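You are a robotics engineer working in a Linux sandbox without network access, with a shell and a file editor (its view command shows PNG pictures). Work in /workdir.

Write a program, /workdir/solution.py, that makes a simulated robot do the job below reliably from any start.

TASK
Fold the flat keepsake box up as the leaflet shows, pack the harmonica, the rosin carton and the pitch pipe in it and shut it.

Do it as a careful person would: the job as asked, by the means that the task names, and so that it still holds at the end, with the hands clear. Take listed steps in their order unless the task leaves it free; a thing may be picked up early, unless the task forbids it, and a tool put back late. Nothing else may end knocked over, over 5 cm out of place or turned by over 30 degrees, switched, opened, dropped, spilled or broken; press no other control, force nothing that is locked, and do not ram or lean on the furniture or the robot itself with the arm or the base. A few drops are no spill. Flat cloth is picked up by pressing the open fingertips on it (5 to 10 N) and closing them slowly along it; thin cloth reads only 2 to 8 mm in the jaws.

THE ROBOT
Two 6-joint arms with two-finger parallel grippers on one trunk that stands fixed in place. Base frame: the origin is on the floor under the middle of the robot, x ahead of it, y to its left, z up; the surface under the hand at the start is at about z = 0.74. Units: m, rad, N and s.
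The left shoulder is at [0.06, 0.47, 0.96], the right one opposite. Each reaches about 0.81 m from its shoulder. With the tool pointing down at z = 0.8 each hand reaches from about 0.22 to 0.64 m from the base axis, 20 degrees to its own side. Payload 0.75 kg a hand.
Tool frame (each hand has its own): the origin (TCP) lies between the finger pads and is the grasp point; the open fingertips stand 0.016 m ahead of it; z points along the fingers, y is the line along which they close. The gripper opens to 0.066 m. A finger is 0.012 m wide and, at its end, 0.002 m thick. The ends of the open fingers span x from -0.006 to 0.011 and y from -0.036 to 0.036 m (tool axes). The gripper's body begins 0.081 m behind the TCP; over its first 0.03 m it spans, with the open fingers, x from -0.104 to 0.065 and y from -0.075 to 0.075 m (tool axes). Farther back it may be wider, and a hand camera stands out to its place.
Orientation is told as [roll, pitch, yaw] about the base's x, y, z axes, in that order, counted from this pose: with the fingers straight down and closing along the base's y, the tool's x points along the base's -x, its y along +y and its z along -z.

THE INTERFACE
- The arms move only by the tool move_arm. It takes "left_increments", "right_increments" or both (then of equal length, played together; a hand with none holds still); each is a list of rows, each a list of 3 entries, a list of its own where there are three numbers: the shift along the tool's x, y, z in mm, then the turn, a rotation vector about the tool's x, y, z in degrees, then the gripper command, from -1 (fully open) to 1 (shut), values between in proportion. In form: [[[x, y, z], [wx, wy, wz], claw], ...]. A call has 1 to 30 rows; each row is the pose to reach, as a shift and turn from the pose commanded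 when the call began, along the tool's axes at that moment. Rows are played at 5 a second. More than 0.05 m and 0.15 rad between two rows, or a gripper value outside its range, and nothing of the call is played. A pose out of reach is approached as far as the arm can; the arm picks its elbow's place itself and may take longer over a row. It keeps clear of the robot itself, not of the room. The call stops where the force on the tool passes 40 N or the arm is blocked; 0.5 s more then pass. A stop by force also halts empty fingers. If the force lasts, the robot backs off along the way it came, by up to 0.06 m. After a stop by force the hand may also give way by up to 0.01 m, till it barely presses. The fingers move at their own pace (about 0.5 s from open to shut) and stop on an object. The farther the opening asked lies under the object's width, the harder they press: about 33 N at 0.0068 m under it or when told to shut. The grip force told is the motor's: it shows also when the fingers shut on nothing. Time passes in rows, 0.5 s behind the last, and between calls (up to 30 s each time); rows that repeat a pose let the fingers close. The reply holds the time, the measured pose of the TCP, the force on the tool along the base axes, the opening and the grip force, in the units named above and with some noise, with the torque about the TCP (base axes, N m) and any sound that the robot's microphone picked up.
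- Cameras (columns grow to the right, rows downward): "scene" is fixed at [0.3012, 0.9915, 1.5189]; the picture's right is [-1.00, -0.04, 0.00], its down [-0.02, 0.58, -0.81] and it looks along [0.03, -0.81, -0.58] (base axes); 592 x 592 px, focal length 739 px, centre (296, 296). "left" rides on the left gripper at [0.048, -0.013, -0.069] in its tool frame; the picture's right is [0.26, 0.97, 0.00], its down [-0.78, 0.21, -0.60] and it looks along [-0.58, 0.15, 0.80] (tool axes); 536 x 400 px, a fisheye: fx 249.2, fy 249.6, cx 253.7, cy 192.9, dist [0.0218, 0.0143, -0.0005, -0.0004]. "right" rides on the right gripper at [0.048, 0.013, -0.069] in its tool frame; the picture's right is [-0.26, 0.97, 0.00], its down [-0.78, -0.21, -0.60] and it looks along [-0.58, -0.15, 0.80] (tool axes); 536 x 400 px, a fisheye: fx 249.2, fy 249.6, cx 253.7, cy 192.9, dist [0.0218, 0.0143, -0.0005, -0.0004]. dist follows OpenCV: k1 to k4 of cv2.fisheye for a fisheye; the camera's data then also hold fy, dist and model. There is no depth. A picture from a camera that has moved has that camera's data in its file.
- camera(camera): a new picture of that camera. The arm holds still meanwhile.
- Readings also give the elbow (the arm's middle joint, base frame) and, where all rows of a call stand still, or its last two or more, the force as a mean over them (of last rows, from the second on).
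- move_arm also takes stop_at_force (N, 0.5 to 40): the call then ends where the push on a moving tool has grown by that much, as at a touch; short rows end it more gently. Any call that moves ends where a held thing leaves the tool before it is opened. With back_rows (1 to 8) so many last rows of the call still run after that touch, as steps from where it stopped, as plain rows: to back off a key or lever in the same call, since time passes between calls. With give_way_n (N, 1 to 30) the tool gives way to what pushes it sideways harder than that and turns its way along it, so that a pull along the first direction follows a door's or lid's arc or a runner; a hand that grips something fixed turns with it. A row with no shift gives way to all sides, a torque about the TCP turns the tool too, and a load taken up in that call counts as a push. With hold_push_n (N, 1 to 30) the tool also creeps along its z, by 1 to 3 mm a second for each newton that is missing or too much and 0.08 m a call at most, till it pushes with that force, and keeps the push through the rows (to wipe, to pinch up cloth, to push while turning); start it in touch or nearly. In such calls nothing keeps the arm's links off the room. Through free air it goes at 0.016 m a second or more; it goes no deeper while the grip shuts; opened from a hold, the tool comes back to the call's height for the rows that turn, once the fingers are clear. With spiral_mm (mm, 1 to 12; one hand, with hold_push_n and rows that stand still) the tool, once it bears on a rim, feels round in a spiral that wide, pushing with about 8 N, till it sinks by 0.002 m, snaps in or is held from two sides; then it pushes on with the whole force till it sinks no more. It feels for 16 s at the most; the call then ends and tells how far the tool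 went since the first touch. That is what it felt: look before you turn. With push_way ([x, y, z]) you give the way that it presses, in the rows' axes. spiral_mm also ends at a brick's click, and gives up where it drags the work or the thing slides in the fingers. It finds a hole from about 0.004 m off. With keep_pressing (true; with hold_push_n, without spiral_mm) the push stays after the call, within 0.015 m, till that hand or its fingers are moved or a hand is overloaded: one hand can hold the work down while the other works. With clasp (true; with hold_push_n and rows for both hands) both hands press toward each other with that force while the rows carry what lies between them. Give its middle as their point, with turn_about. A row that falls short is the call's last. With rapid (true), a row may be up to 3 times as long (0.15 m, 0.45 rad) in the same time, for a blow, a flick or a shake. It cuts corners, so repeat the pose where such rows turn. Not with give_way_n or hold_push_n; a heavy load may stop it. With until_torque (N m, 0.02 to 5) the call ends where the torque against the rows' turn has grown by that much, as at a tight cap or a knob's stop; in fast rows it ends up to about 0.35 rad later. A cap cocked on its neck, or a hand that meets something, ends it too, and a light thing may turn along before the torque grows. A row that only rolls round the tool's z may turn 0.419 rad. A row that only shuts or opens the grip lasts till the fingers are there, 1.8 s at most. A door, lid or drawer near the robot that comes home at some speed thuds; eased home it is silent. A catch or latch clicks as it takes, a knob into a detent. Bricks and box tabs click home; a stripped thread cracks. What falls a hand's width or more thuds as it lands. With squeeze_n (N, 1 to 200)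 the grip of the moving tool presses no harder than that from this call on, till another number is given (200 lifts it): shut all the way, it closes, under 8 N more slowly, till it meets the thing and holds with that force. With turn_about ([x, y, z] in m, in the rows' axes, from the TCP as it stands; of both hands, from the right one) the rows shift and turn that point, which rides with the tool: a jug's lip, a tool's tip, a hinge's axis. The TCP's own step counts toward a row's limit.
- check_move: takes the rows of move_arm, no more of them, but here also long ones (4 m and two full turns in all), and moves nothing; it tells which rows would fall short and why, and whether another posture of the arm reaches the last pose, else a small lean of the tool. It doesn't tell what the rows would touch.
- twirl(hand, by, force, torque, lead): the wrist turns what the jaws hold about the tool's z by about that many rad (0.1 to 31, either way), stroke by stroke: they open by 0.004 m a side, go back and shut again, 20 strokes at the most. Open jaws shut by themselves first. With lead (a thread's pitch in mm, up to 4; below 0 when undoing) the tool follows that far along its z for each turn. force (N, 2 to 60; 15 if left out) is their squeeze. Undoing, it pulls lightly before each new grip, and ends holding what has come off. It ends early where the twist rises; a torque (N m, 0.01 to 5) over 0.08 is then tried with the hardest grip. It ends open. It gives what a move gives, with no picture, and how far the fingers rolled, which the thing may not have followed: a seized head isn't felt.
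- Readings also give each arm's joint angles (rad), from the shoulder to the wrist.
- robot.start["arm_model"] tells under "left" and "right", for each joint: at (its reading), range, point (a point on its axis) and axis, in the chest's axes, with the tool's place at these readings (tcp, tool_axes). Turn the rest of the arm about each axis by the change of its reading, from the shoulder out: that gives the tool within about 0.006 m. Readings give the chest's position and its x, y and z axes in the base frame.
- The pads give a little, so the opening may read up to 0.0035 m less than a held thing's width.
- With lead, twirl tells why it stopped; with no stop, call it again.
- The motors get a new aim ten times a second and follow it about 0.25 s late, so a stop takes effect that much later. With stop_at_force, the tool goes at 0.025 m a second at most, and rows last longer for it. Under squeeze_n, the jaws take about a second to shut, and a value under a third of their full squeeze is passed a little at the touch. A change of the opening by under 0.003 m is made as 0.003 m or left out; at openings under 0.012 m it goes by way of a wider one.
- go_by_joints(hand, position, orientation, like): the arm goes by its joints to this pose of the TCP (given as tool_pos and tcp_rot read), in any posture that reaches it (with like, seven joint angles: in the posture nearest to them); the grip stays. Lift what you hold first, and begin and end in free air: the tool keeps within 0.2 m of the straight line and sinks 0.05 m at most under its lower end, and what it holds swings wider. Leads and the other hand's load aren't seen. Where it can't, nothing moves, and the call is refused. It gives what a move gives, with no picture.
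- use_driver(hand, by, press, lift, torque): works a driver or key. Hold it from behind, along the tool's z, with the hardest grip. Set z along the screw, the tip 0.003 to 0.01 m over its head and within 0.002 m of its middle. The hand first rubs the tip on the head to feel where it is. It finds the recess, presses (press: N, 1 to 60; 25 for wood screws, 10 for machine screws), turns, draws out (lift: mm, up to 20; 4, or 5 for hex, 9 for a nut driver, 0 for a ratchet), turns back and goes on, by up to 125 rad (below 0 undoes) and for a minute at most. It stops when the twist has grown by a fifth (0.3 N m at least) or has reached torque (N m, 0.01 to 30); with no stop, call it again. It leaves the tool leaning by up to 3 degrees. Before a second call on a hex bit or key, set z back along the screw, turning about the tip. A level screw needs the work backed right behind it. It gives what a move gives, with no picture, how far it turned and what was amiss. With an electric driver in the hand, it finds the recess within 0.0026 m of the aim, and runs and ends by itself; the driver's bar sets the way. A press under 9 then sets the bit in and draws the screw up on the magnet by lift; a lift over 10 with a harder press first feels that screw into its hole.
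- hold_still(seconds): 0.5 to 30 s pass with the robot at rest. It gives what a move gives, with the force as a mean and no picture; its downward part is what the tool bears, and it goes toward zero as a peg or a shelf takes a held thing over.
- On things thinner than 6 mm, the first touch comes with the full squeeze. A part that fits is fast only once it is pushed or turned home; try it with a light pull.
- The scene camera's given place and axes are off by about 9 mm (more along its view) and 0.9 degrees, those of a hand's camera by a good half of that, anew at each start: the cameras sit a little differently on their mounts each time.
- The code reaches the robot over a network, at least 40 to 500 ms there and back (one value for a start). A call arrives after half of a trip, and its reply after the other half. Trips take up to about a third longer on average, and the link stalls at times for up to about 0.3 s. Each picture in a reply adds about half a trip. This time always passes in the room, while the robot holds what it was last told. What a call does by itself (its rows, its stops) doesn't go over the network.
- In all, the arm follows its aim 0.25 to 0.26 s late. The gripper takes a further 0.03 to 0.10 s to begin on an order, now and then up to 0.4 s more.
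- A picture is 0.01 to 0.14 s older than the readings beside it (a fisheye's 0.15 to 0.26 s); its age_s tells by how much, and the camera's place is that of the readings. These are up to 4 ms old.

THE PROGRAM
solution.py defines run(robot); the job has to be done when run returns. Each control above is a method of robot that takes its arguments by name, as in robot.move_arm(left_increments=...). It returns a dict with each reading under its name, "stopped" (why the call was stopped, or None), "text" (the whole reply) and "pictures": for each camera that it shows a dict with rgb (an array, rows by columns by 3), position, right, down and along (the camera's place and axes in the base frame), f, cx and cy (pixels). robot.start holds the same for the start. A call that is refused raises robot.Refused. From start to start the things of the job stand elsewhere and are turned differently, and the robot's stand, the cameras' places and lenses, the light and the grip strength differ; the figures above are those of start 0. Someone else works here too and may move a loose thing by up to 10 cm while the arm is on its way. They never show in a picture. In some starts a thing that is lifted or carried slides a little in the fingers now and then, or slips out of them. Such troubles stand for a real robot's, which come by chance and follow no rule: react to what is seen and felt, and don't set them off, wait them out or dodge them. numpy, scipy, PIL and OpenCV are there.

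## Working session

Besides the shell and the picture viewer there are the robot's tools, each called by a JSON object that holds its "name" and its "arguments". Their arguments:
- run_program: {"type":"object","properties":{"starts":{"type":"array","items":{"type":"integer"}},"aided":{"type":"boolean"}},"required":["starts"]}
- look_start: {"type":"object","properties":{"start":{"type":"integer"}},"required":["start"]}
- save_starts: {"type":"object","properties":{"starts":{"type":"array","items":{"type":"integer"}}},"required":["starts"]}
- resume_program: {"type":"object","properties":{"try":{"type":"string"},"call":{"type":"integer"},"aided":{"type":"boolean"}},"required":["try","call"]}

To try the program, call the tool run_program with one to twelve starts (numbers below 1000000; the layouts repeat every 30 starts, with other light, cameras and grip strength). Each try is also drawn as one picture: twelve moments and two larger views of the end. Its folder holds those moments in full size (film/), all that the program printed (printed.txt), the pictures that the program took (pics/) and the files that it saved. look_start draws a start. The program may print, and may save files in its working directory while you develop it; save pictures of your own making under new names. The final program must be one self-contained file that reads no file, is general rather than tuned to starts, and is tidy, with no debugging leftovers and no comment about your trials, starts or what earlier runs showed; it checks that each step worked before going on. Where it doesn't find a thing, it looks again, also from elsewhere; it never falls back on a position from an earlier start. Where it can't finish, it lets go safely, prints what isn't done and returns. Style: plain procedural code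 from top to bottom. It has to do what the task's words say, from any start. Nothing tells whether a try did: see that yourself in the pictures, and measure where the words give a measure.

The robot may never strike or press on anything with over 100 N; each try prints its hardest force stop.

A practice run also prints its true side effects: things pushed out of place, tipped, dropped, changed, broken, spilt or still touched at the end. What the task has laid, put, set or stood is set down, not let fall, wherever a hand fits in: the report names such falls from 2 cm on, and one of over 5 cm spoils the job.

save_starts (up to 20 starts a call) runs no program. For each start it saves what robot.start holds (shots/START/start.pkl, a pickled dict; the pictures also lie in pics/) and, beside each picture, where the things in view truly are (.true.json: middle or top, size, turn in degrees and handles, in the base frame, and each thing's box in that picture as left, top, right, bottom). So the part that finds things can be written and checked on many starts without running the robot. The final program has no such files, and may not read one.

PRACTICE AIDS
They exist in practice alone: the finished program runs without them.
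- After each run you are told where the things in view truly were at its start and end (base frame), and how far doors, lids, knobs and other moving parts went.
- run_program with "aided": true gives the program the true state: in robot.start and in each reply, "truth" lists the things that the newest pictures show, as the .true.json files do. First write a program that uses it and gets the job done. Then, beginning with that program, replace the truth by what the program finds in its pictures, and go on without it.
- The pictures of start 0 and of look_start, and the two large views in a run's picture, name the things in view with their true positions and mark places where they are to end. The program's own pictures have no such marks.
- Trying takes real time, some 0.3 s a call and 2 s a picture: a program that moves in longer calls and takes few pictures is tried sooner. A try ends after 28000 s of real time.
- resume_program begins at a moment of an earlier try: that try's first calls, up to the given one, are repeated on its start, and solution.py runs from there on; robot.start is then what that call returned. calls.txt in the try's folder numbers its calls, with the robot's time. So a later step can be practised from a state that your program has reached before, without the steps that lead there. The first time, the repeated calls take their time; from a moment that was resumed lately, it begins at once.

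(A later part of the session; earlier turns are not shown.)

```bash
cd /workdir; cat src/4look.py; cut -c1-200 runs/083_start126/notes.txt | head -150
```

```text
# ---------------------------------------------------------------- looking at the box

def box_top():
    return placed(BOX['pose'], BOX['folds'], RIM_PLACE, RIM_PANEL)[:, 2].max() - TABLE


def over(hand, point, R, opening=None, tip=TIP):
    """Travel to a pose, high enough to pass over the box as it stands."""
    travel(hand, point, R, opening, tip, max(box_top() + 0.03, 0.06))


def look(hand, eyes, target, doubts=None, height=0.33, guesses=({},)):
    """Measure the box's pose and the folds in doubt from eyes (u, v); look from elsewhere if that fails.

    Of several guesses at the folds, the one that then covers the most card counts.
    """
    for du, dv, dz, turn in ((0, 0, 0, 12), (0.03, -0.03, 0.04, 24), (-0.03, 0.04, 0.06, 45), (0.02, 0.02, -0.04, 45)):
        views = []
        for u, v in eyes:
            point_camera(hand, at(u + du, v + dv, height + dz), at(*target, 0), box_axes()[1], clear=box_top() + 0.035)
            views.append(take_view(hand))
        fits = [read_box(views, dict(BOX['folds'], **guess), doubts or {}, turn) for guess in guesses]
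        fit = max(fits, key=lambda each: each['cover'])
        if len(fits) > 1: note('   guesses', [(round(each['cover']), round(each['share'], 2), [round(each['folds'][k]) for k in guesses[0]]) for each in fits])
        moved = norm(fit['pose'][:2] - BOX['pose'][:2])
        noted(fit, doubts)
        if fit['share'] > 0.5 and fit['error'][:2].max() < 0.003:
            BOX.update(pose=fit['pose'], folds=fit['folds'])
            if moved < 0.05:
                return
        elif fit['share'] > 0.35:
            BOX['pose'] = fit['pose']
    raise RuntimeError('the box was lost from sight')


def look_over(hand, doubts=None):
    look(hand, [(0, -0.03)], (0, -0.04), doubts)


def look_at_fold(hand, name, doubt, others=None):
    """Look at a panel from inside and outside its hinge, which between them show any angle."""
    _, hinge, out, outline = PANELS[name]
    out, middle = np.array(out), np.mean(outline, 0)
    middle = middle + out * (out @ (hinge - middle))
    eyes = sorted([middle - 0.17 * out, middle + 0.08 * out], key=lambda eye: norm(at(*eye, 0) - where(hand)))
    look(hand, eyes, 0.6 * middle - [0, 0.02], dict(others or {}, **{name: doubt}))
    return BOX['folds'][name]


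# ---------------------------------------------------------------- looking for the things to pack

THINGS = {      # length, width, grip in N, place (u, v) in the box
    'harmonica': (0.1, 0.027, 20, (0.036, 0)),
    'rosin carton': (0.052, 0.034, 8, (-0.025, -0.045)),
    'pitch pipe': (0.054, 0.054, 15, (-0.022, 0.025))}
THICK = 0.018
SEEN = {}       # per thing: its middle and the direction of its length


def thing_votes(view, name):
    """+1 where a pixel has that thing's colour, -1 where it has not, 0 where the fingers are."""
    free = ARM[view['hand']]['free']
    red, green, blue = np.moveaxis(np.log(view['rgb'] + 8), 2, 0)
    bare = table_map(view, card_votes(view), (0.25, -0.1), (0.55, 0.35), 0.005) < -0.9
    redder, yellower, lighter = [tint - np.median(table_map(view, tint, (0.25, -0.1), (0.55, 0.35), 0.005)[bare])
                                 for tint in (red - green, green - blue, green)]
    margin = {'harmonica': np.min([lighter - 0.25, 3 * (0.09 - yellower), -2 * (redder + 0.06)], 0),
              'rosin carton': yellower - redder - 0.38,
              'pitch pipe': redder - 0.28}[name]
    lettering = np.ones((9, 9) if name == 'pitch pipe' else (3, 3))
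    return cv2.morphologyEx(np.float32(np.clip(margin * 8, -1, 1)), cv2.MORPH_CLOSE, lettering) * free


def match_thing(views, name, low, high, cell):
    """How well, where and how turned a thing's shape best matches its colour in that part of the table."""
    length, breadth = THINGS[name][:2]
    height = THICK * (0.7 if name == 'rosin carton' else 1)
    votes = sum(table_map(view, thing_votes(view, name), low, high, cell, height) for view in views)
    votes /= np.maximum(sum(table_map(view, ARM[view['hand']]['free'], low, high, cell, height) for view in views), 1)
    half = int((length / 2 + 0.02) / cell)
    grid = np.dstack(np.mgrid[-half:half + 1, -half:half + 1]) * cell
    best = (-np.inf, None, None)
    for turn in range(0, 180, 3) if length > breadth else [0]:
        axes = rot(UP, turn)
        outside = (abs(grid @ axes[:2, :2]) - [length / 2, breadth / 2]).max(2)
        if length == breadth:
            outside = np.linalg.norm(grid, axis=2) - length / 2
        core = np.clip(0.2 - outside / 0.004, 0, 1)
        ring = np.clip((0.013 - outside) / 0.004, 0, 1) - core
        scores = cv2.filter2D(votes, -1, np.float32(core / core.sum() - ring / ring.sum()) / 2)
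        if scores.max() > best[0]:
            place = low + np.array(np.unravel_index(scores.argmax(), scores.shape)) * cell
            best = scores.max(), np.r_[place, TABLE], axes[:, 0]
    return best


def survey_things(names, height=0.37):
    """Look over the table on the left and note where each thing most likely lies."""
    views = []
    for eye, target, across in (((0.3, 0.2), (0.33, 0.19), EY), ((0.42, 0.22), (0.55, 0.19), EY),
                                ((0.4, 0.36), (0.45, 0.25), EX), ((0.4, 0.2), (0.45, 0.08), EX),
                                ((0.3, 0.1), (0.34, 0), EY)):
        point_camera('left', np.r_[eye, TABLE + height], np.r_[target, TABLE], across, (1,), box_top() + 0.035)
        views.append(take_view('left'))
    for name in names:
        score, *SEEN[name] = match_thing(views, name, np.array([0.18, -0.2]), np.array([0.76, 0.5]), 0.003)
        note('survey', name, score, SEEN[name][0])


def find_thing(name):
    """Look at a thing from right above where it was, and over the whole table if it is not there."""
    for height in (0, 0.37, 0.3, 0.42):
        if height:
            survey_things([name], height)
        for _ in range(2):
            middle = SEEN[name][0]
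            point_camera('left', middle + 0.27 * UP, middle, EY, clear=box_top() + 0.035)
            score, *place = match_thing([take_view('left')], name, middle[:2] - 0.15, middle[:2] + 0.15, 0.0015)
            note('hover', name, score, place[0], TR.get(name, {}).get('centre'))
            if score < 0.55:
                break
            SEEN[name] = place
            if norm(place[0] - middle) < 0.04:
                return
    raise RuntimeError(f'the {name} was not found')
[85 147s 141s] fit arms [0.3 0.3 0.3 0.3 0.4 0.5 0.4 0.3 0.5 0.3 0.2 0.2 0.2 0.2 0.2 0.3 0.3 0.3 0.3] [ 12.293  -4.505   8.526 -17.92  -27.847  -7.716  -0.168  -0.492   1.397   0.175  -0.113  -0.489  
  -2.317  -4.343   1.346]
[85 147s 141s] CHECKPOINT calibrate
[100 174s 164s] survey harmonica 0.8239756 [0.57  0.121 0.74 ]
[100 174s 164s] survey rosin carton 0.87358415 [0.312 0.121 0.74 ]
[100 174s 164s] survey pitch pipe 0.7431056 [0.54 0.01 0.74]
[104 183s 172s] look 0.93 [  0.452  -0.256 -10.88 ] [-1.058 -2.802  0.12 ] 
[104 183s 172s] CHECKPOINT room
[120 214s 208s] drag ['left', 'right'] [(array([ 6.8, -8.9, 10.1]), np.float64(18.73)), (array([-0.5, -0.9, 13.3]), np.float64(29.65))]
[121 218s 217s]    dragged [(array([ 12.5, -13. ,  15.1]), array([ 5.399,  5.993, -1.117])), (array([11.7, -7.5, 18.6]), array([-1.69 , -9.459, -1.105]))]
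[128 233s 235s] look 0.93 [ 0.368 -0.178 -4.716] [ 0.1   -1.952 -0.716] 
[147 266s 279s] drag ['left', 'right'] [(array([ 1. ,  0.3, 12.9]), np.float64(21.11)), (array([ 2.9,  1.5, 15.5]), np.float64(34.199999999999996))]
[148 268s 283s]    dragged [(array([ 13.8, -11.8,  12.9]), array([4.702, 2.876, 0.116])), (array([-1.4, -6.8, 22. ]), array([-0.209, -0.337, -1.179]))]
[155 283s 302s] look 0.92 [ 0.357 -0.171 -1.942] [-0.795 -1.696  0.058] 
[167 304s 323s] stroke far side rest 0 behind 9 lean 9 w 51 reached 0/160 SLIP  true 0.000 foot -9.8  | -3:w66 f0 a0, -3:w59 f5 a0, -3:w59 f16 a0, 3:w59 f15 a6, 9:w51 f0 a0
[176 324s 338s] look 0.97 [ 0.352 -0.17  -2.572] [-0.661 -2.284 -0.572] farS=-1~1.5/0 farFE=1~1.8/0 farBE=-1~1.9/0
[193 355s 361s] stroke far side rest 0 behind 9 lean 27 w 43 reached 0/160 SLIP  true 6.400 foot -11.8  | -3:w66 f0 a0, -3:w59 f4 a0, -3:w56 f16 a0, -3:w54 f14 a-0, -3:w54 f16 a0, 3:w53 f16 a5, 9:w51 
[202 376s 376s] look 0.97 [ 0.341 -0.167 -4.763] [-0.664 -1.375 -0.763] farS=6~1.6/6 farFE=1~1.9/0 farBE=-1~2.0/0
[220 408s 410s] drag ['left', 'right'] [(array([ 3.8, -5. , 12.1]), np.float64(23.069999999999997)), (array([ 3.3,  2. , 12.5]), np.float64(35.25))]
[221 409s 414s]    dragged [(array([12.8, -7.4, 18.8]), array([ 0.446,  0.749, -0.112])), (array([-20. ,  -1.5,  27.1]), array([-7.009,  1.693, -1.307]))]
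[228 424s 430s] look 0.94 [ 0.351 -0.169 -1.164] [-0.497 -2.568 -0.164] 
[247 458s 466s] stroke far side rest 5 behind 9 lean 50 w 48 reached 0/160   true 57.000 foot -8.1  | -3:w66 f0 a6, -3:w59 f4 a6, -3:w59 f10 a6, 3:w58 f10 a13, 9:w58 f9 a19, 15:w57 f9 a25, 21:w56 f8 a
[256 479s 485s] look 0.97 [ 0.341 -0.167 -3.345] [-0.472 -1.386 -0.345] farS=26~1.2/26 farFE=1~1.7/0 farBE=-0~2.1/0
[274 512s 521s] stroke far side rest 26 behind 12 lean 50 w 9 reached 0/160   true 134.100 foot -12.8  | 0:w65 f0 a26, 0:w58 f5 a26, 0:w57 f9 a27, 6:w56 f9 a34, 12:w55 f9 a41, 18:w53 f9 a50, 24:w50 f9
[283 533s 540s] look 0.95 [ 0.339 -0.166 -3.74 ] [-0.959 -1.462 -0.74 ] farS=69~0.9/71 farFE=2~1.8/0 farBE=4~2.0/0
   ODD 304 ['stopped in row 3 (right hand): the held thing left the tool; the commanded pose is now the measured one'] [[0.3, 0.6, -0.5], [-0.6, 2.4, 1.2]] stroke>bear
[305 569s 580s] stroke far side rest 69 behind 39 lean 50 w 12 reached 169/160   true 162.100 foot -42.7  | 
   MOVE 306 [-6 -1  1] 0 _run_code>crease>stroke
[314 591s 595s] look 0.90 [ 0.33  -0.169 -3.3  ] [-0.233 -1.246 -0.3  ] farS=91~0.7/93 farFE=-42~1.0/-41 farBE=-40~0.9/-41
[314 591s 595s] CHECKPOINT far
[323 610s 609s] shift w 1.9 True
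[328 619s 615s] look 0.85 [ 0.406 -0.238 -0.418] [-0.814 -2.059 -0.418] 
   ODD 347 ['stopped in row 2 (right hand): the force on the tool passed its limit at 40 N (the readings are from after the stop); the commanded pose is now the measured one'] [[-0.2, -0.1, -1.0], [6.
[347 651s 645s] stroke near side rest 0 behind 9 lean 46 w 43 reached 0/160  OVER true 17.400 foot 0.8  | -2:w66 f0 a0, -2:w58 f0 a0, -2:w57 f12 a0, -2:w57 f12 a0, 4:w57 f12 a7, 10:w57 f10 a13, 16:w56
[356 672s 662s] look 0.98 [ 0.407 -0.239  0.115] [-0.098 -2.578  0.115] nearS=16~1.5/16 nearFE=2~2.1/0 nearBE=-1~2.2/0
[377 710s 700s] stroke near side rest 16 behind 10 lean 50 w 48 reached 0/160   true 72.500 foot -6.7  | 0:w66 f0 a16, 0:w60 f1 a16, 0:w59 f10 a16, 0:w59 f9 a16, 6:w58 f9 a23, 12:w58 f10 a30, 18:w57 f
[386 731s 715s] look 0.97 [ 0.407 -0.238  0.528] [-0.742 -2.017 -0.472] nearS=38~1.0/38 nearFE=2~1.5/0 nearBE=2~2.4/0
[409 769s 754s] stroke near side rest 38 behind 18 lean 50 w 12 reached 0/160   true 134.900 foot -15.3  | 
[418 791s 769s] look 0.96 [ 0.406 -0.238  1.236] [-0.876 -3.462 -0.764] nearS=72~0.7/75 nearFE=3~1.5/-1 nearBE=3~2.1/-1
[438 825s 800s] stroke near side rest 72 behind 41 lean 50 w 17 reached 161/160   true 154.300 foot -41.6  | 
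[447 846s 816s] look 0.96 [ 0.407 -0.238  2.205] [-0.813 -3.374 -0.795] nearS=85~0.7/87 nearFE=-32~0.9/-33 nearBE=-33~0.9/-33
[447 846s 816s] CHECKPOINT near
[456 864s 829s] shift w 1.9 True
[461 875s 836s] look 0.81 [ 0.376 -0.26  -0.331] [-1.655 -1.714 -0.331] 
[480 927s 884s] ear far back ear w 1.9 79.040 [ 0.397  1.169 -0.199]
[487 942s 902s] crimp far back ear w 7.3 172.000 [-2.238 -1.998  0.056]
[497 974s 942s] ear near back ear w 1.9 79.040 [0.784 0.756 0.876]
[504 989s 960s] crimp near back ear w 7.6 172.000 [ 4.052 -1.365  2.211]
[514 1021s 1000s] ear near front ear w 1.9 79.040 [-2.421  1.514  0.176]
[523 1049s 1034s] ear far front ear w 1.9 79.040 [-0.536  2.269  1.372]
[531 1066s 1050s] look 0.91 [ 0.376 -0.259  0.054] [-1.601 -3.901  0.054] 
[535 1076s 1055s] look 0.90 [ 0.376 -0.258  0.2  ] [-1.596 -3.047  0.2  ] 
[535 1076s 1055s] CHECKPOINT ears
[555 1112s 1089s] stroke inner wall rest 0 behind 11 lean 47 w 50 reached 0/150   true 46.000 foot -9.3 [0, 5, 46] [ 0.382 -0.261  3.   ] | -3:w66 f0 a0, -3:w59 f4 a0, -3:w58 f12 a0, 3:w58 f12 a4, 9:w
[564 1134s 1104s] look 0.95 [ 0.38  -0.265  2.314] [-0.535 -3.854 -0.686] innerW=19~2.1/19
[573 1152s 1120s] shift w 1.9 True
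[578 1161s 1127s] look 0.93 [ 0.333 -0.159 -0.294] [-0.125 -2.074 -0.294] 
[590 1185s 1147s]    roll [10. 39.] [2, 10, 43] [ 0.333 -0.157  0.   ] [ 2.209 -0.81   1.888] w 0.0
[591 1188s 1150s]    roll [31. 46.] [23, 13, 45] [ 0.333 -0.157  0.   ] [ 0.827  2.595 -2.134] w 5.7
[592 1189s 1152s]    roll [52. 46.] [49, 12, 43] [ 0.333 -0.157  0.   ] [-3.677 -1.1    0.267] w 22.1
[593 1191s 1154s]    roll [74. 46.] [72, 10, 41] [ 0.333 -0.157  0.   ] [-4.821 -1.898  0.551] w 39.7
[594 1193s 1156s]    roll [90. 52.] [91, 10, 40] [ 0.333 -0.157  0.   ] [-4.575 -3.4    3.002] w 49.7
[595 1194s 1158s]    roll [90. 76.] [91, 13, 57] [ 0.333 -0.157  0.   ] [-4.098 -3.124  3.201] w 53.2
[596 1196s 1161s]    roll [ 90. 100.] [91, 13, 87] [ 0.333 -0.157  0.   ] [-3.4   -0.562 -1.412] w 50.5
[597 1198s 1163s]    roll [ 90. 124.] [91, 13, 104] [ 0.333 -0.157  0.   ] [-3.492 -0.591  2.221] w 41.0
[598 1200s 1166s]    roll [ 90. 148.] [89, 20, 111] [ 0.333 -0.157  0.   ] [-3.646 -3.06   6.946] w 32.1
[599 1201s 1168s]    roll [ 90. 172.] [89, 28, 114] [ 0.333 -0.157  0.   ] [-3.755 -6.644  7.982] w 27.0
   ODD 600 ['stopped in row 2 (left hand): the held thing left the tool; the commanded pose is now the measured one'] [[0.3, 1.0, -0.7], [2.3, 1.4, -0.7]] close_front>roll_wall
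   ODD 601 ['stopped in row 1 (left hand): the held thing left the tool; the commanded pose is now the measured one'] [[-0.6, 0.4, -0.1], [1.0, 0.4, 1.6]] roll_wall>recover
   MOVE 602 [-2  6  0] -1 _run_code>close_front>roll_wall
[602 1207s 1176s]    roll [ 90 180] [90, 57, 121] [ 0.33  -0.149 -1.   ] [-14.622   7.933 -17.6  ] w 11.3
   MOVE 603 [ 7 -4  4] 0 close_front>roll_wall>stay
[604 1210s 1182s]    pinch w 8.4 [90, 59, 121] [ 0.336 -0.153 -1.   ] [-38.6  98.9  15.5] [ 1.4 -1.  -5.2]
   MOVE 611 [-6 -2  0] 0 close_front>seat_tabs>go
[615 1233s 1215s]    seat 25.227 [15.1 16.1 30.7] [66.3 93.1 59.7] [90, 61, 119] [ 0.335 -0.153  1.   ]
   MOVE 616 [-3  2 -5] -1 _run_code>close_front>seat_tabs
[616 1234s 1218s]    slid [ 3.4  6.2 28.6] [63.3 93.3 57.8] [ 1.2 -3.   0.1] [-44.5  94.6   6.2] w 8.9 [90, 66, 114] [ 0.332 -0.151  0.   ]
[618 1237s 1223s]    up [-6.   0.8 28.8] [64.5 92.7 57.6] [  3.7 -11.3  -6.4] [-43.6  94.5   8.7] w 9.2 [90, 73, 107] [ 0.332 -0.151  0.   ]
   ODD 628 ['heard: click, click'] [[2.5, -4.8, -5.9], [12.8, 16.1, 32.1]] seat_tabs>bear
[628 1252s 1244s]    seat 31.706 [12.8 16.1 32.1] [68.  87.5 56. ] [90, 80, 101] [ 0.331 -0.152  0.   ]
[629 1253s 1247s]    slid [-5.4  1.6 29.8] [66.7 87.3 55.3] [-5.2 19.   1.9] [-44.9  95.    6. ] w 9.2 [90, 81, 99] [ 0.33  -0.151 -1.   ]
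[633 1260s 1255s]    open [ 5.5 12.8 30.1] [67.2 86.1 53.9] [91, 93, 87] [ 0.333 -0.154  1.   ]
[647 1293s 1278s]    guesses [(71335, np.float64(0.9), [88, 90, 90, 90, 90]), (70975, np.float64(0.79), [71, 30, 73, 83, 83]), (65455, np.float64(0.38), [2, 3, 33, 80, 80]), (65606, np.float64(0.36), 
[647 1293s 1278s] look 0.90 [ 0.332 -0.157  0.641] [-0.638 -2.69  -0.359] frontW=88~1.5/89 innerW=90~8.0/87
[647 1293s 1278s] CHECKPOINT front
[656 1313s 1294s] shift w 1.9 True
[661 1324s 1306s] look 0.91 [ 0.386 -0.098 -0.585] [ 0.318 -1.35  -0.585] 
   ODD 683 ['stopped in row 3 (right hand): the held thing left the tool; the commanded pose is now the measured one'] [[0.0, 0.2, -0.2], [2.7, 3.2, 4.7]] stroke>bear
[684 1365s 1344s] stroke flap rest 0 behind 18 lean 45 w 34 reached 0/160 SLIP  true 20.300 foot -6.0  | -3:w66 f1 a0, -3:w64 f12 a0, -3:w64 f12 a0, 3:w63 f14 a8, 9:w63 f13 a17, 15:w62 f13 a25, 21:w58
[692 1380s 1357s] look 0.93 [ 0.388 -0.096 -0.575] [ 0.914 -4.661 -0.575] flap=20~2.1/20
   ODD 713 ['stopped in row 3 (right hand): the held thing left the tool; the commanded pose is now the measured one'] [[0.0, -0.2, 0.0], [1.5, 2.1, 2.5]] stroke>bear
[714 1417s 1397s] stroke flap rest 20 behind 19 lean 50 w 34 reached 0/160 SLIP  true 104.300 foot -19.0  | 0:w66 f0 a20, 0:w60 f0 a20, 0:w59 f9 a20, 0:w59 f9 a20, 6:w58 f10 a28, 12:w57 f9 a37, 18:w55
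[722 1432s 1410s] look 0.95 [ 0.388 -0.095 -0.565] [ 0.724 -4.337 -0.565] flap=55~1.1/56
[744 1468s 1449s] stroke flap rest 55 behind 33 lean 50 w 12 reached 163/160   true 157.200 foot -31.9  | 
[752 1483s 1460s] look 0.96 [ 0.388 -0.098 -0.52 ] [ 1.543 -5.877 -0.52 ] flap=86~1.4/85
[752 1483s 1460s] CHECKPOINT flap
   ODD 770 ['stopped in row 2 (right hand): the force on the tool passed its limit at 40 N (the readings are from after the stop); the commanded pose is now the measured one'] [[-0.1, -0.8, 0.3], [8.5
[770 1514s 1488s] stroke near wing rest 0 behind 18 lean 45 w 42 reached 0/110  OVER true 22.600 foot -6.3  | -3:w65 f0 a0, -3:w57 f0 a0, -3:w56 f11 a1, 3:w56 f10 a8, 9:w56 f12 a16, 15:w55 f12 a24, 21
[778 1531s 1501s] look 0.96 [ 0.387 -0.098  0.126] [-0.018 -4.578 -0.874] nearWg=23~2.0/23
[798 1566s 1535s] stroke near wing rest 23 behind 20 lean 50 w 34 reached 0/110   true 105.200 foot -17.3  | 0:w66 f0 a23, 0:w59 f4 a23, 0:w58 f9 a23, 6:w57 f9 a32, 12:w56 f10 a41, 18:w54 f9 a50, 24:w
[806 1584s 1547s] look 0.96 [ 0.386 -0.098 -0.03 ] [ 0.504 -4.76  -0.03 ] nearWg=55~1.1/57
[806 1584s 1547s] CHECKPOINT nwing
[815 1602s 1562s] shift w 1.9 True
[820 1613s 1569s] look 0.87 [  0.39   -0.095 -20.205] [ 2.004 -0.577 -1.205] 
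[834 1638s 1591s] stroke far wing rest 0 behind 18 lean 21 w 48 reached 0/110 SLIP  true 6.900 foot -17.6  | -3:w66 f1 a1, -3:w60 f6 a1, -3:w59 f16 a1, 3:w59 f15 a9, 9:w59 f12 a16, 15:w58 f14 a24, 21:
[842 1656s 1605s] look 0.92 [  0.389  -0.098 -20.265] [-0.232 -4.629 -0.265] farWg=4~2.4/7
[861 1690s 1637s] stroke far wing rest 4 behind 17 lean 44 w 39 reached 0/110   true 53.100 foot -10.6  | -3:w66 f0 a7, -3:w60 f9 a7, -3:w59 f12 a6, 3:w59 f11 a14, 9:w58 f11 a22, 15:w57 f13 a31, 21:w5
[869 1707s 1656s] look 0.91 [  0.387  -0.095 -21.453] [-1.1   -3.815 -0.453] farWg=26~2.2/27
[886 1739s 1693s] stroke far wing rest 26 behind 20 lean 44 w 34 reached 0/110   true 105.200 foot -20.2  | 0:w65 f0 a27, 0:w60 f8 a27, 0:w60 f10 a27, 6:w58 f10 a36, 12:w56 f9 a46, 18:w53 f9 a57, 24:w
[894 1756s 1714s] look 0.91 [  0.387  -0.095 -21.362] [-0.969 -4.431 -0.362] farWg=56~1.4/57
[894 1756s 1714s] CHECKPOINT fwing
[903 1774s 1735s] shift w 1.9 True
[908 1783s 1742s] look 0.86 [ 0.342 -0.104 -0.272] [ 2.311 -1.094 -0.272] 
[923 1814s 1767s] wing w 9.5
[937 1852s 1805s]    guesses [(72201, np.float64(0.91), [15, 5, 84, 61, 55]), (72201, np.float64(0.91), [15, 5, 84, 61, 55]), (72195, np.float64(0.9), [13, 7, 83, 60, 55])]
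[937 1852s 1805s] look 0.91 [ 0.345 -0.1    2.094] [ 1.652 -0.482 -0.906] flap=84~1.5/85 farWg=61~3.0/57 nearWg=55~1.4/56 backW=15~2.5/19 lid=5~3.4/-2
[946 1871s 1821s] shift w 1.9 True
[951 1881s 1827s] look 0.82 [ 0.364 -0.041 15.777] [-1.063 -1.739 -1.223] lid=5~2.0/-2
[962 1909s 1843s]    pin 30.210 [-0.4 -0.2 14.5] [ 0.3 91.  57.3]
[968 1926s 1865s]    push 121.000 back wall=18 lid=30 flap=85 far wing=57 near wing=56 [ 0.365 -0.039 17.   ]
[977 1956s 1894s]    guesses [(66628, np.float64(0.85), [41, 3, 83, 58, 59]), (66678, np.float64(0.84), [39, 7, 82, 58, 59])]
[977 1956s 1894s] look 0.84 [ 0.364 -0.039 16.406] [-0.509 -0.069 -0.594] backW=39~2.9/36 lid=7~4.3/10 flap=82~1.6/85 farWg=58~1.5/57 nearWg=59~3.5/56
[977 1956s 1894s] CHECKPOINT stand
[977 1956s 1894s] pack harmonica 0.242 0.096 -0.203
[980 1961s 1898s] hover harmonica 0.78427595 [0.569 0.121 0.74 ] [0.565, 0.125, 0.749]
[983 1967s 1901s] closer harmonica 0.7174735 [-3. -1.  0.]
[987 1974s 1905s] grip harmonica w 26.5
[992 1991s 1922s] carried harmonica True w 26.5
[998 2008s 1934s] hover harmonica 0.82081187 [ 0.399 -0.029  0.74 ] [0.4, -0.027, 0.752]
[1005 2027s 1945s] look 0.80 [ 0.365 -0.039 16.375] [-0.08  -0.227 -0.625] backW=36~2.9/36 lid=11~4.1/10 flap=82~1.7/85 farWg=57~1.5/57 nearWg=59~3.5/56
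[1005 2027s 1945s] pack harmonica 0.036 0.000 0.039
[1005 2027s 1945s] pack rosin carton -0.006 0.169 0.053
[1008 2036s 1950s] hover rosin carton 0.8780363 [0.312 0.122 0.74 ] [0.31, 0.124, 0.749]
[1011 2041s 1954s] closer rosin carton 0.83041245 [1. 0. 0.]
[1015 2050s 1959s] grip rosin carton w 33.2
[1019 2060s 1968s] carried rosin carton True w 33.2
[1024 2072s 1976s] hover rosin carton 0.8759313 [ 0.355 -0.091  0.74 ] [0.355, -0.088, 0.752]
[1031 2090s 1987s] look 0.82 [ 0.365 -0.039 16.37 ] [-0.369 -0.14  -0.63 ] backW=35~2.7/36 lid=11~3.9/10 flap=81~1.7/85 farWg=57~1.5/57 nearWg=58~3.5/56
[1031 2090s 1987s] pack rosin carton -0.024 -0.047 0.049
[1031 2090s 1987s] pack pitch pipe 0.182 -0.002 -0.119
[1034 2095s 1990s] hover pitch pipe 0.808417 [0.54 0.01 0.74] [0.54, 0.013, 0.748]
[1037 2100s 1994s] closer pitch pipe 0.61997235 [ 11. -90.   0.]
[1040 2106s 1998s] hover pitch pipe 0.809686 [ 0.55  -0.085  0.74 ] [0.55, -0.08, 0.748]
[1043 2110s 2001s] hover pitch pipe 0.77366894 [ 0.55  -0.083  0.74 ] [0.55, -0.08, 0.748]
[1050 2129s 2013s] look 0.80 [ 0.365 -0.039 16.439] [-0.435  0.022 -0.561] backW=35~2.9/36 lid=11~4.1/10 flap=81~1.8/85 farWg=57~1.6/57 nearWg=59~3.6/56
[1050 2129s 2013s] pack pitch pipe 0.166 -0.095 -0.103
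[1053 2133s 2016s] hover pitch pipe 0.7705757 [ 0.55  -0.083  0.74 ] [0.55, -0.08, 0.748]
Traceback (most recent call last):
  File "solution.py", line 1831, in attempt
    step()
```

```bash
cd /workdir; cat dev/x9.py; for s in 116 118 119 131 139 136; do echo == $s; sed -n '/CHECKPOINT pack/,$p' runs/083_start$s/notes.txt | grep -E "pack |drawn|hover|survey|Error|Trouble|shove|CHECK|ODD|MOVE" | cut -c1-170 | head -40; done
```

```text
def run(robot):
    robot = Count(robot); set_up(robot)
    kind = int(robot.start['left_tool_pos'][0] * 1e4) % 5
    stages(0, 11) if kind < 2 else stages()
    if kind < 2 and NOW['tag'] == 'pack':
        say('SABOTAGE', kind); NOW['until'] = 1e9
        for name, u0, v, u1 in ([('rosin carton', 0.006, -0.045, -0.056), ('pitch pipe', 0.013, 0.025, -0.036)], [('harmonica', 0.008, -0.008, 0.063)])[kind]:
            U = box_axes()[0]; R = rot(U, -22) @ down(U)
            over('left', at(u0, v, 0.04), R, 0); stay('left', free=True); go('left', at(u0, v, 0.01), step=0.008); go('left', at(u1, v, 0.01), step=0.006); go('left', at((u0 + u1) / 2, v, 0.015)); lift('left', 0.06)
            find_thing(name); look_at_lid('left', 'raised'); note('gap', name, gap_to_side(name))
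        NOW['sabotage'] = 0.1; stages(11)
== 116
[1257 2576s 2366s] CHECKPOINT pack
[1268 2606s 2385s] hover harmonica 0.6064213 [ 0.437 -0.013  0.74 ] [0.437, -0.012, 0.752]
   MOVE 1301 [ 1 14  0] 0 enter_wings>pressing>together
   MOVE 1302 [-10   9   0] 3 enter_wings>pressing>together
   MOVE 1307 [19  9  0] 5 shut>enter_wings>let_lid_back
[1345 2798s 2551s] hover harmonica 0.70830274 [ 0.438 -0.015  0.74 ] [0.438, -0.013, 0.752]
[1348 2803s 2555s] hover rosin carton 0.8646464 [ 0.349 -0.084  0.74 ] [0.35, -0.082, 0.752]
[1352 2813s 2562s] hover pitch pipe 0.81390095 [ 0.334 -0.015  0.74 ] [0.336, -0.014, 0.751]
[1352 2813s 2562s] pack harmonica 0.075 -0.003 0.000
[1357 2829s 2575s] drawn harmonica [  9.5 -11.9  10.5] [61.8 -1.4 24.4] 0.034
[1364 2847s 2590s] hover harmonica 0.84154356 [ 0.411 -0.022  0.74 ] [0.411, -0.022, 0.752]
[1371 2867s 2602s] pack harmonica 0.047 -0.004 0.028
[1371 2867s 2602s] pack rosin carton -0.031 -0.045 0.042
[1371 2867s 2602s] pack pitch pipe -0.025 0.025 0.038
   MOVE 1393 [-1  6  0] 0 enter_wings>pressing>together
   MOVE 1399 [-8 -5 -2] 0 shut>enter_wings>together
[1430 3006s 2736s] CHECKPOINT shut
== 118
[1312 2239s 2123s] CHECKPOINT pack
[1323 2265s 2142s] hover harmonica 0.52354133 [ 0.438 -0.022  0.74 ] [0.447, -0.019, 0.752]
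[1338 2289s 2160s] survey harmonica 0.5312667 [ 0.441 -0.023  0.74 ]
[1341 2297s 2165s] hover harmonica 0.5861811 [ 0.44 -0.02  0.74] [0.447, -0.019, 0.752]
   MOVE 1375 [ 1 17  0] 0 enter_wings>pressing>together
   MOVE 1376 [-9  7  0] 1 enter_wings>pressing>together
   MOVE 1381 [20  5  0] 6 shut>enter_wings>let_lid_back
[1410 2446s 2306s] hover harmonica 0.6310132 [ 0.438 -0.023  0.74 ] [0.446, -0.024, 0.752]
[1413 2450s 2309s] hover rosin carton 0.8731004 [ 0.353 -0.093  0.74 ] [0.361, -0.091, 0.752]
[1417 2459s 2315s] hover pitch pipe 0.808015 [ 0.335 -0.023  0.74 ] [0.343, -0.022, 0.751]
[1417 2459s 2315s] pack harmonica 0.076 -0.006 -0.001
[1422 2473s 2325s] drawn harmonica [ 7.9 -9.8  9.6] [63.1 -6.  24.5] 0.033
[1429 2490s 2337s] hover harmonica 0.83106345 [ 0.409 -0.032  0.74 ] [0.417, -0.032, 0.752]
[1436 2506s 2349s] pack harmonica 0.047 -0.008 0.023
[1436 2506s 2349s] pack rosin carton -0.024 -0.051 0.048
[1436 2506s 2349s] pack pitch pipe -0.023 0.021 0.040
   MOVE 1458 [-4  5  0] 0 enter_wings>pressing>together
   MOVE 1464 [-7 -6 -1] 0 shut>enter_wings>together
[1495 2627s 2465s] CHECKPOINT shut
== 119
[1232 2301s 2112s] CHECKPOINT pack
[1243 2329s 2131s] hover harmonica 0.50994307 [ 0.436 -0.012  0.74 ] [0.437, -0.016, 0.752]
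[1258 2354s 2149s] survey harmonica 0.44195127 [ 0.438 -0.014  0.74 ]
[1261 2362s 2155s] hover harmonica 0.61595935 [ 0.438 -0.013  0.74 ] [0.437, -0.016, 0.752]
   MOVE 1293 [1 6 0] 0 enter_wings>pressing>together
   MOVE 1294 [ 1 13  0] 0 enter_wings>pressing>together
   MOVE 1295 [-9  5  0] 2 enter_wings>pressing>together
   MOVE 1300 [19  3  0] 7 shut>enter_wings>let_lid_back
[1329 2518s 2301s] hover harmonica 0.61835676 [ 0.436 -0.014  0.74 ] [0.435, -0.016, 0.752]
[1332 2522s 2304s] hover rosin carton 0.84118277 [ 0.356 -0.093  0.74 ] [0.355, -0.094, 0.752]
[1335 2526s 2307s] hover pitch pipe 0.7582455 [ 0.337 -0.023  0.74 ] [0.336, -0.024, 0.751]
[1335 2526s 2307s] pack harmonica 0.078 -0.000 -0.003
[1341 2546s 2322s] drawn harmonica [ 11.1 -11.2   9.5] [68.   1.3 24.9] 0.030
[1348 2563s 2334s] hover harmonica 0.82278466 [ 0.412 -0.02   0.74 ] [0.411, -0.022, 0.752]
[1355 2581s 2345s] pack harmonica 0.049 -0.000 0.024
[1355 2581s 2345s] pack rosin carton -0.026 -0.054 0.046
[1355 2581s 2345s] pack pitch pipe -0.024 0.018 0.039
   MOVE 1383 [-11  -6  -2] 0 shut>enter_wings>together
   MOVE 1400 [ 2 -6  0] 0 _run_code>shut>tuck_flap
[1414 2708s 2466s] CHECKPOINT shut
== 131
[1404 2463s 2284s] CHECKPOINT pack
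[1415 2490s 2305s] hover rosin carton 0.46423513 [ 0.312 -0.106  0.74 ] [0.317, -0.107, 0.752]
[1431 2519s 2325s] survey rosin carton 0.7637542 [ 0.312 -0.11   0.74 ]
[1434 2524s 2329s] hover rosin carton 0.82206947 [ 0.314 -0.109  0.74 ] [0.317, -0.107, 0.752]
[1449 2554s 2350s] hover pitch pipe 0.70739526 [ 0.296 -0.036  0.74 ] [0.298, -0.034, 0.751]
[1452 2557s 2352s] hover pitch pipe 0.7257989 [ 0.294 -0.036  0.74 ] [0.298, -0.034, 0.751]
   MOVE 1484 [ 1 15  0] -1 enter_wings>pressing>together
   MOVE 1485 [-7  4  0] 2 enter_wings>pressing>together
   MOVE 1490 [12  7  0] 5 shut>enter_wings>let_lid_back
[1519 2699s 2484s] hover harmonica 0.79562825 [ 0.398 -0.025  0.74 ] [0.4, -0.025, 0.752]
[1523 2708s 2490s] hover rosin carton 0.80356115 [ 0.315 -0.112  0.74 ] [0.319, -0.111, 0.752]
[1526 2712s 2493s] hover pitch pipe 0.7565909 [ 0.299 -0.039  0.74 ] [0.302, -0.037, 0.751]
[1526 2712s 2493s] pack harmonica 0.038 0.002 0.038
[1526 2712s 2493s] pack rosin carton -0.066 -0.057 0.001
[1531 2726s 2504s] drawn rosin carton [-7.3 10.   5.4] [-53.5 -51.5  24.2] 0.044
[1537 2738s 2514s] hover rosin carton 0.89721614 [ 0.344 -0.097  0.74 ] [0.348, -0.099, 0.752]
[1543 2749s 2521s] pack rosin carton -0.038 -0.052 0.028
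[1543 2749s 2521s] pack pitch pipe -0.064 0.017 -0.001
[1549 2768s 2535s] drawn pitch pipe [-2.2  1.1  7.8] [-57.6  20.4  24. ] 0.046
[1555 2780s 2543s] hover pitch pipe 0.7968666 [ 0.311 -0.033  0.74 ] [0.314, -0.032, 0.751]
[1561 2791s 2551s] pack pitch pipe -0.050 0.019 0.013
   MOVE 1589 [-5 -4 -1] -1 shut>enter_wings>together
[1620 2913s 2669s] CHECKPOINT shut
== 139
[1101 1908s 1814s] CHECKPOINT pack
[1112 1934s 1831s] hover harmonica 0.5747092 [ 0.437 -0.018  0.74 ] [0.435, -0.017, 0.752]
[1115 1937s 1833s] hover harmonica 0.5483305 [ 0.438 -0.018  0.74 ] [0.435, -0.017, 0.752]
[1130 1961s 1849s] survey harmonica 0.6226775 [ 0.438 -0.017  0.74 ]
[1133 1968s 1854s] hover harmonica 0.5468401 [ 0.438 -0.017  0.74 ] [0.435, -0.017, 0.752]
[1148 1992s 1871s] survey harmonica 0.5733654 [ 0.438 -0.017  0.74 ]
[1151 1999s 1876s] hover harmonica 0.56876695 [ 0.436 -0.016  0.74 ] [0.435, -0.017, 0.752]
   MOVE 1185 [ 2 14  0] 0 enter_wings>pressing>together
   MOVE 1186 [-9  4  0] 1 enter_wings>pressing>together
[1219 2144s 2004s] hover harmonica 0.524104 [ 0.436 -0.017  0.74 ] [0.434, -0.017, 0.752]
[1234 2167s 2021s] survey harmonica 0.52347785 [ 0.438 -0.017  0.74 ]
[1237 2175s 2026s] hover harmonica 0.55648917 [ 0.436 -0.016  0.74 ] [0.434, -0.017, 0.752]
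[1240 2179s 2029s] hover rosin carton 0.8200261 [ 0.35  -0.086  0.74 ] [0.347, -0.085, 0.752]
[1244 2188s 2034s] hover pitch pipe 0.80731374 [ 0.334 -0.021  0.74 ] [0.332, -0.021, 0.751]
[1244 2188s 2034s] pack harmonica 0.075 -0.001 0.001
[1249 2201s 2045s] drawn harmonica [ 10.3 -11.    9.7] [62.4 -2.3 24.4] 0.035
[1256 2218s 2056s] hover harmonica 0.813209 [ 0.409 -0.023  0.74 ] [0.407, -0.025, 0.752]
[1263 2235s 2066s] pack harmonica 0.047 -0.002 0.025
[1263 2235s 2066s] pack rosin carton -0.028 -0.046 0.044
[1263 2235s 2066s] pack pitch pipe -0.025 0.021 0.038
   MOVE 1291 [-9 -7 -1] 0 shut>enter_wings>together
   MOVE 1308 [ 4 -5  0] 0 _run_code>shut>tuck_flap
[1322 2355s 2184s] CHECKPOINT shut
== 136
[1083 2285s 2130s] CHECKPOINT pack
[1094 2317s 2152s] hover rosin carton 0.341246 [ 0.314 -0.104  0.74 ] [0.311, -0.106, 0.752]
[1109 2347s 2173s] survey rosin carton 0.43316165 [ 0.315 -0.11   0.74 ]
[1112 2352s 2177s] hover rosin carton 0.6071449 [ 0.315 -0.107  0.74 ] [0.311, -0.106, 0.752]
[1127 2388s 2203s] hover pitch pipe 0.67580074 [ 0.299 -0.035  0.74 ] [0.296, -0.037, 0.751]
[1130 2392s 2206s] hover pitch pipe 0.7077145 [ 0.299 -0.035  0.74 ] [0.296, -0.037, 0.751]
   MOVE 1163 [ 1 15  0] 1 enter_wings>pressing>together
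   MOVE 1164 [-9  3  0] 1 enter_wings>pressing>together
[1206 2580s 2377s] hover harmonica 0.8260572 [ 0.402 -0.02   0.74 ] [0.399, -0.023, 0.752]
[1210 2591s 2383s] hover rosin carton 0.54983526 [ 0.318 -0.104  0.74 ] [0.313, -0.104, 0.752]
[1225 2618s 2403s] survey rosin carton 0.38863015 [ 0.315 -0.107  0.74 ]
[1228 2624s 2407s] hover rosin carton 0.5288471 [ 0.318 -0.104  0.74 ] [0.313, -0.104, 0.752]
[1243 2653s 2426s] survey rosin carton 0.36969617 [ 0.318 -0.107  0.74 ]
[1246 2659s 2430s] hover rosin carton 0.53107655 [ 0.318 -0.104  0.74 ] [0.313, -0.104, 0.752]
[1261 2686s 2449s] survey rosin carton 0.36413085 [ 0.318 -0.107  0.74 ]
[1264 2691s 2452s] hover rosin carton 0.53061545 [ 0.318 -0.104  0.74 ] [0.313, -0.104, 0.752]
    raise RuntimeError(f'the {name} was not found')
RuntimeError: the rosin carton was not found
   MOVE 1305 [-12  -8  -3] 1 shut>enter_wings>together
   MOVE 1344 [  3 -11   0] -1 shut>tuck_flap>go
   MOVE 1367 [ 2 -9  0] -1 shut>tuck_flap>go
   MOVE 1370 [4 7 0] 1 _run_code>shut>tuck_flap
   MOVE 1390 [ 1 -7  0] -1 shut>tuck_flap>go
    raise RuntimeError('the lid does not stay shut')
RuntimeError: the lid does not stay shut
   MOVE 1427 [ 1 -6  0] 0 shut>tuck_flap>go
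   MOVE 1430 [3 6 0] -1 _run_code>shut>tuck_flap
   MOVE 1450 [ 2 -8  0] 0 shut>tuck_flap>go
```

```bash
cd /workdir; cat src/3cal.py | sed -n 1,160p; cat dev/off.py; ls runs/083_start136 runs/083_start136/pics | head -30
```

```text
def finger_edges(opening):
    """Points on the fingers' outline in tool axes, each with a point farther along it and one inside."""
    tip, heel = np.array([[9.84, 0, 16], [0.07, 0, 16]]) / 1000
    edges = [(heel, np.array([-18, 4.97, -34]) / 1000, np.linspace(0.06, 0.8, 12)),
             (tip + 0.00189 * EY, np.array([15.9, 14.88, -14]) / 1000, np.linspace(0.1, 0.9, 12))]
    if opening > 0.06:
        edges.append((tip, heel, np.linspace(0.2, 0.8, 5)))
    points = np.array([[a + (b - a) * share, a + (b - a) * (share + 0.01), [0.002, 0.004, 0]]
                       for a, b, shares in edges for share in shares]) + [-0.0013, opening / 2, 0]
    return np.vstack([points, points * [1, -1, 1]]).transpose(1, 0, 2)


def fit_mount(hand, views):
    """Find how the camera really sits on the gripper, from the dark fingers seen against the card."""
    eye, axes = ARM[hand]['mount']
    cameras = [dict(view, eye=eye, axes=axes, light=view['rgb'][..., :2].sum(2)) for view in views]
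    outlines = [finger_edges(view['opening']) for view in views]

    def measure(camera, outline, window):
        edge, ahead, inside = project(camera, outline)
        out = unit((ahead - edge)[:, ::-1] * [1, -1])
        out *= np.sign(((edge - inside) * out).sum(1))[:, None]
        offsets = np.arange(-window - 1, window + 1.01, 0.25)
        light = sample(camera['light'], edge[:, None] + offsets[:, None] * out[:, None])
        rise = light[:, 8:] - light[:, :-8]
        weight = np.maximum(rise - 0.5 * rise.max(1, keepdims=True), 0) + 1e-9
        return edge + (weight @ offsets[4:-4] / weight.sum(1))[:, None] * out, out, rise.max(1) > 40

    def residuals(x):
        return np.concatenate([((project(nudged(camera, x), outline[0]) - seen) * out).sum(1)[found]
                               for camera, outline, (seen, out, found) in zip(cameras, outlines, marks)])

    best = (-1, None)
    for shift in np.vstack([ZERO, np.eye(3), -np.eye(3), [-1, 0, 1.5]]):
        x = np.r_[0.007 * shift, ZERO]
        for window in (20, 10, 4, 3):
            marks = [measure(nudged(camera, x), outline, window) for camera, outline in zip(cameras, outlines)]
            x = adjust(residuals, x, np.repeat([0.02, 0.012], 3), max(window / 5, 0.5), 4)[0]
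        best = max(best, ((abs(residuals(x)) < 0.6).sum(), x), key=lambda entry: entry[0])
    camera = nudged(cameras[0], best[1])
    ARM[hand]['mount'] = camera['eye'], camera['axes']
    return best[0] / sum(outline.shape[1] for outline in outlines)


def fit_arms(fits):
    """Find both arms' joint offsets and places, and the blank's pose; False if the views disagree."""
    pose = np.median([fit['pose'] for fit in fits], 0)

    def camera(fit, x):
        hand = fit['view']['hand']
        x = x[3:18] if hand == 'left' else x[18:]
        p, R, _ = forward(hand, fit['view']['q'] + x[:6])
        eye, axes = ARM[hand]['mount']
        turn = matrix(x[12:])
        return dict(fit['view'], eye=p + x[6:9] + R @ (x[9:12] + turn @ eye), axes=R @ turn @ axes)

    def residuals(x):
        return np.concatenate([misses(camera(fit, x), pose + x[:3], FLAT, fit['edges'])[fit['edges']['found']]
                               for fit in fits])

    spread = np.r_[0.03, 0.03, 5, np.tile(np.repeat([0.03, 0.03, 0.004, 0.0015, 0.01], 3), 2)]
    x = np.zeros(33)
    for scale in (30, 8, 2, 1):
        x = adjust(residuals, x, spread, scale)[0]
    misfits = [np.median(abs(misses(camera(fit, x), pose + x[:3], FLAT, fit['edges'])[fit['edges']['found']])) for fit in fits]
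    note('fit arms', np.round(misfits, 1), x[3:] * 1000)
    if sorted(misfits)[-3] > 1.8 or abs(x[[9, 10, 11, 24, 25, 26]]).max() > 0.016:
        return False
    BOX.update(pose=pose + x[:3], folds=dict(FLAT))
    for hand, own in zip(HANDS, (x[3:18], x[18:])):
        arm = ARM[hand]
        eye, axes = arm['mount']
        arm.update(offsets=own[:6], base=own[6:9], mount=(own[9:12] + matrix(own[12:]) @ eye, matrix(own[12:]) @ axes))
        p, R, _ = forward(hand, arm['wanted'] + arm['offsets'])
        arm['aim'] = p + arm['base'], R
    return True


def first_sight():
    """Find the flat blank roughly, from where the right hand stands or else from elsewhere."""
    view = take_view('right')
    mask_fingers(view, 14)
    guess_yellows(view, (0.2, -0.55), (0.55, 0.2))
    for x, y in ((0.36, -0.2), (0.4, -0.05), (0.36, -0.35), (0.45, -0.2), (0.3, -0.1)):
        for _ in range(2):
            fit = find_blank(view, np.array([0.37, -0.13, 0]), 0.26, np.arange(-60, 61, 4))
            learn_yellows(fit)
        if fit['share'] > 0.7:
            return fit['pose']
        park('left')
        point_camera('right', np.array([x - 0.05, y, TABLE + 0.38]), np.array([x, y, TABLE]), EY)
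        view = take_view('right')
        guess_yellows(view, (0.2, -0.55), (0.55, 0.2))
    raise RuntimeError('the flat box was not found')


TOURS = dict(       # the point (u, v) looked at, the eye's offset from it and height, and its turn
    right=[(0, -0.05, -0.05, 0, 0.33, 0), (0.1, 0.1, -0.12, 0.06, 0.22, -40), (0, 0.15, 0, 0.14, 0.2, -90),
           (-0.08, 0.1, 0.1, 0.04, 0.2, -100), (-0.03, -0.25, 0.08, -0.05, 0.2, -70), (0, -0.28, -0.04, -0.12, 0.2, 0),
           (0.05, -0.12, -0.1, 0.03, 0.19, 80), (0, 0.12, 0.02, 0.1, 0.22, 95), (0, 0.1, 0, 0.02, 0.2, 45),
           (0, -0.05, 0, 0.04, 0.3, 0)],
    left=[(0, 0.08, -0.03, 0.08, 0.32, 0), (0.1, 0.13, -0.12, 0.08, 0.2, -40), (0, 0.15, 0, 0.13, 0.19, -90),
          (-0.08, 0.13, 0.08, 0.08, 0.2, -100), (0, 0.16, -0.04, 0.02, 0.2, -60), (0, 0.15, -0.06, 0.15, 0.2, 0),
          (0.03, 0.15, -0.03, 0.12, 0.19, 80), (-0.04, 0.15, 0.03, 0.04, 0.22, 95), (0, 0.1, 0, 0.1, 0.27, 40)])


def survey_blank(hand, tour):
    """Views of the blank from many postures of one arm."""
    toward = 1 if hand == 'left' else -1
    fits = []
    for u, v, du, dv, height, turn in tour:
        point_camera(hand, at(u + du, v + toward * dv, height), at(u, v, 0), rot(UP, toward * turn) @ EY, (1,), 0.09)
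        view = take_view(hand)
        if not fits:
            guess_yellows(view, BOX['pose'][:2] - 0.25, BOX['pose'][:2] + 0.25)
            learn_yellows(find_blank(view, BOX['pose'], 0.13, np.arange(-30, 31, 3)))
        fit = find_blank(view, BOX['pose'], 0.13, np.arange(-30, 31, 3))
        if fit['share'] > 0.65:
            fits.append(fit)
            BOX['pose'] = fit['pose']
    return fits


def find_mount(hand):
    """Hold the fingers over the blank at several openings, and fit the camera's mount to them."""
    sign, middle = (1, 0.12) if hand == 'left' else (-1, -0.1)
    for v in (middle, middle - 0.05, middle + 0.05):
        point_camera(hand, at(0, v, 0.15), at(0, v - sign * 0.02, 0), sign * box_axes()[0], (1,))
        views = []
        for opening in (OPEN, 0.05, 0.033):
            stay(hand, opening, 3)
            views.append(take_view(hand))
        if fit_mount(hand, views) > 0.7:
            break
    mask_fingers(views[0], 4)


def calibrate():
    """Measure cameras and joints against the flat blank, since the motors' readings are degrees off."""
    BOX.update(pose=first_sight(), folds=dict(FLAT))
    for turn in range(3):       # the views disagree if the blank is moved between them
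        fits = []
        for hand, other in (HANDS[::-1], HANDS):
            park(other)
            if turn == 0:
                find_mount(hand)
            own = survey_blank(hand, TOURS[hand])
            if len(own) < 6:
                own += survey_blank(hand, [(u, v, du, dv + 0.03, height + 0.08, spin + 15)
                                           for u, v, du, dv, height, spin in TOURS[hand]])
            if len(own) < 4:
                raise RuntimeError(f'the {hand} camera does not see the flat box well enough')
            fits += own
        if fit_arms(fits):
            for arm in ARM.values():        # raised panels lie in shade and look less yellow than the flat blank
                arm['yellows'] = np.interp([0, 0.7], [0, 1], arm['yellows'])
            return
    raise RuntimeError('the cameras could not be calibrated')
import sys,pickle,json,glob,time,os
import numpy as np, cv2
from PIL import Image
np.set_printoptions(suppress=True,precision=2,linewidth=200)
src=''.join(open(f).read() for f in sorted(glob.glob('/workdir/src/[1-9]*.py')))
exec(compile(src,'main','exec'),globals())
class Rob:
    def __init__(s,st): s.start=st
def shot(i):
    st=pickle.load(open(f'/workdir/shots/{i}/start.pkl','rb')); tr={t['name'].replace('flat keepsake box ',''):t for c in ('scene','left','right') for t in json.load(open(f'/workdir/shots/{i}/pics/000_{c}.true.json'))['things']}
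    set_up(Rob(st)); return st,tr
def wrap(a): return (a+180)%360-180
def draw(fit,label=''):
    v=fit['view']; im=np.clip(v['rgb'],0,255).astype(np.uint8).copy(); im[ARM[v['hand']]['free']==0]//=2; e=fit['edges']
    P=project(v,placed(fit['pose'],fit['folds'],e['flat'],e['panel']))
    for p,g in zip(P,e['found']): cv2.circle(im,(int(round(p[0])),int(round(p[1]))),1,(0,255,255) if g else (255,0,0),-1)
    im=im[::-1,::-1].copy(); cv2.putText(im,label,(5,15),0,0.55,(0,255,0),2); return im
def sheet(ims,cols,scale=0.7,out='/workdir/v/a.png'):
    ims=[cv2.resize(i,None,fx=scale,fy=scale,interpolation=cv2.INTER_AREA) for i in ims]; ims+=[ims[0]*0]*(-len(ims)%cols)
    Image.fromarray(np.vstack([np.hstack(ims[i:i+cols]) for i in range(0,len(ims),cols)])).save(out)
def load(run):
    out=[]
    for name in glob.glob(f'/workdir/runs/{run}/log*.pkl'):
        with open(name,'rb') as f:
            while True:
                try: out.append(pickle.load(f))
                except EOFError: break
    return sorted(out,key=lambda e:e['n'])
def viewof(e,cal=None,margin=4):
    h=e['hand']; ARM[h]=dict(e['arm']); NOW['reply']=e['reply']; BOX.clear(); BOX.update(e['box'])
    if cal: ARM[h].update({k:cal[h][k] for k in ('offsets','base','mount','yellows')})
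    v=make_view(h,dict(e['picture'],rgb=cv2.imdecode(e['picture']['rgb'],1))); mask_fingers(v,margin); return v
def ckof(run,name): return pickle.load(open(f'/workdir/runs/{run}/ck_{name}.pkl','rb'))
def truth(e):
    t=e['truth']; b=t['flat keepsake box']; return np.r_[b['centre'][:2],b['yaw']%360-180],{k:t[k]['now'] if k in t else 0. for k in PANELS}
runs/083_start136:
calls.txt
ck_calibrate.pkl
ck_ears.pkl
ck_far.pkl
ck_flap.pkl
ck_front.pkl
ck_fwing.pkl
ck_near.pkl
ck_nwing.pkl
ck_pack.pkl
ck_room.pkl
ck_stand.pkl
film
film.png
log_calibrate.pkl
log_ears.pkl
log_far.pkl
log_flap.pkl
log_front.pkl
log_fwing.pkl
log_near.pkl
log_nwing.pkl
log_pack.pkl
log_room.pkl
log_shut.pkl
log_stand.pkl
notes.txt
pics
printed.txt
```

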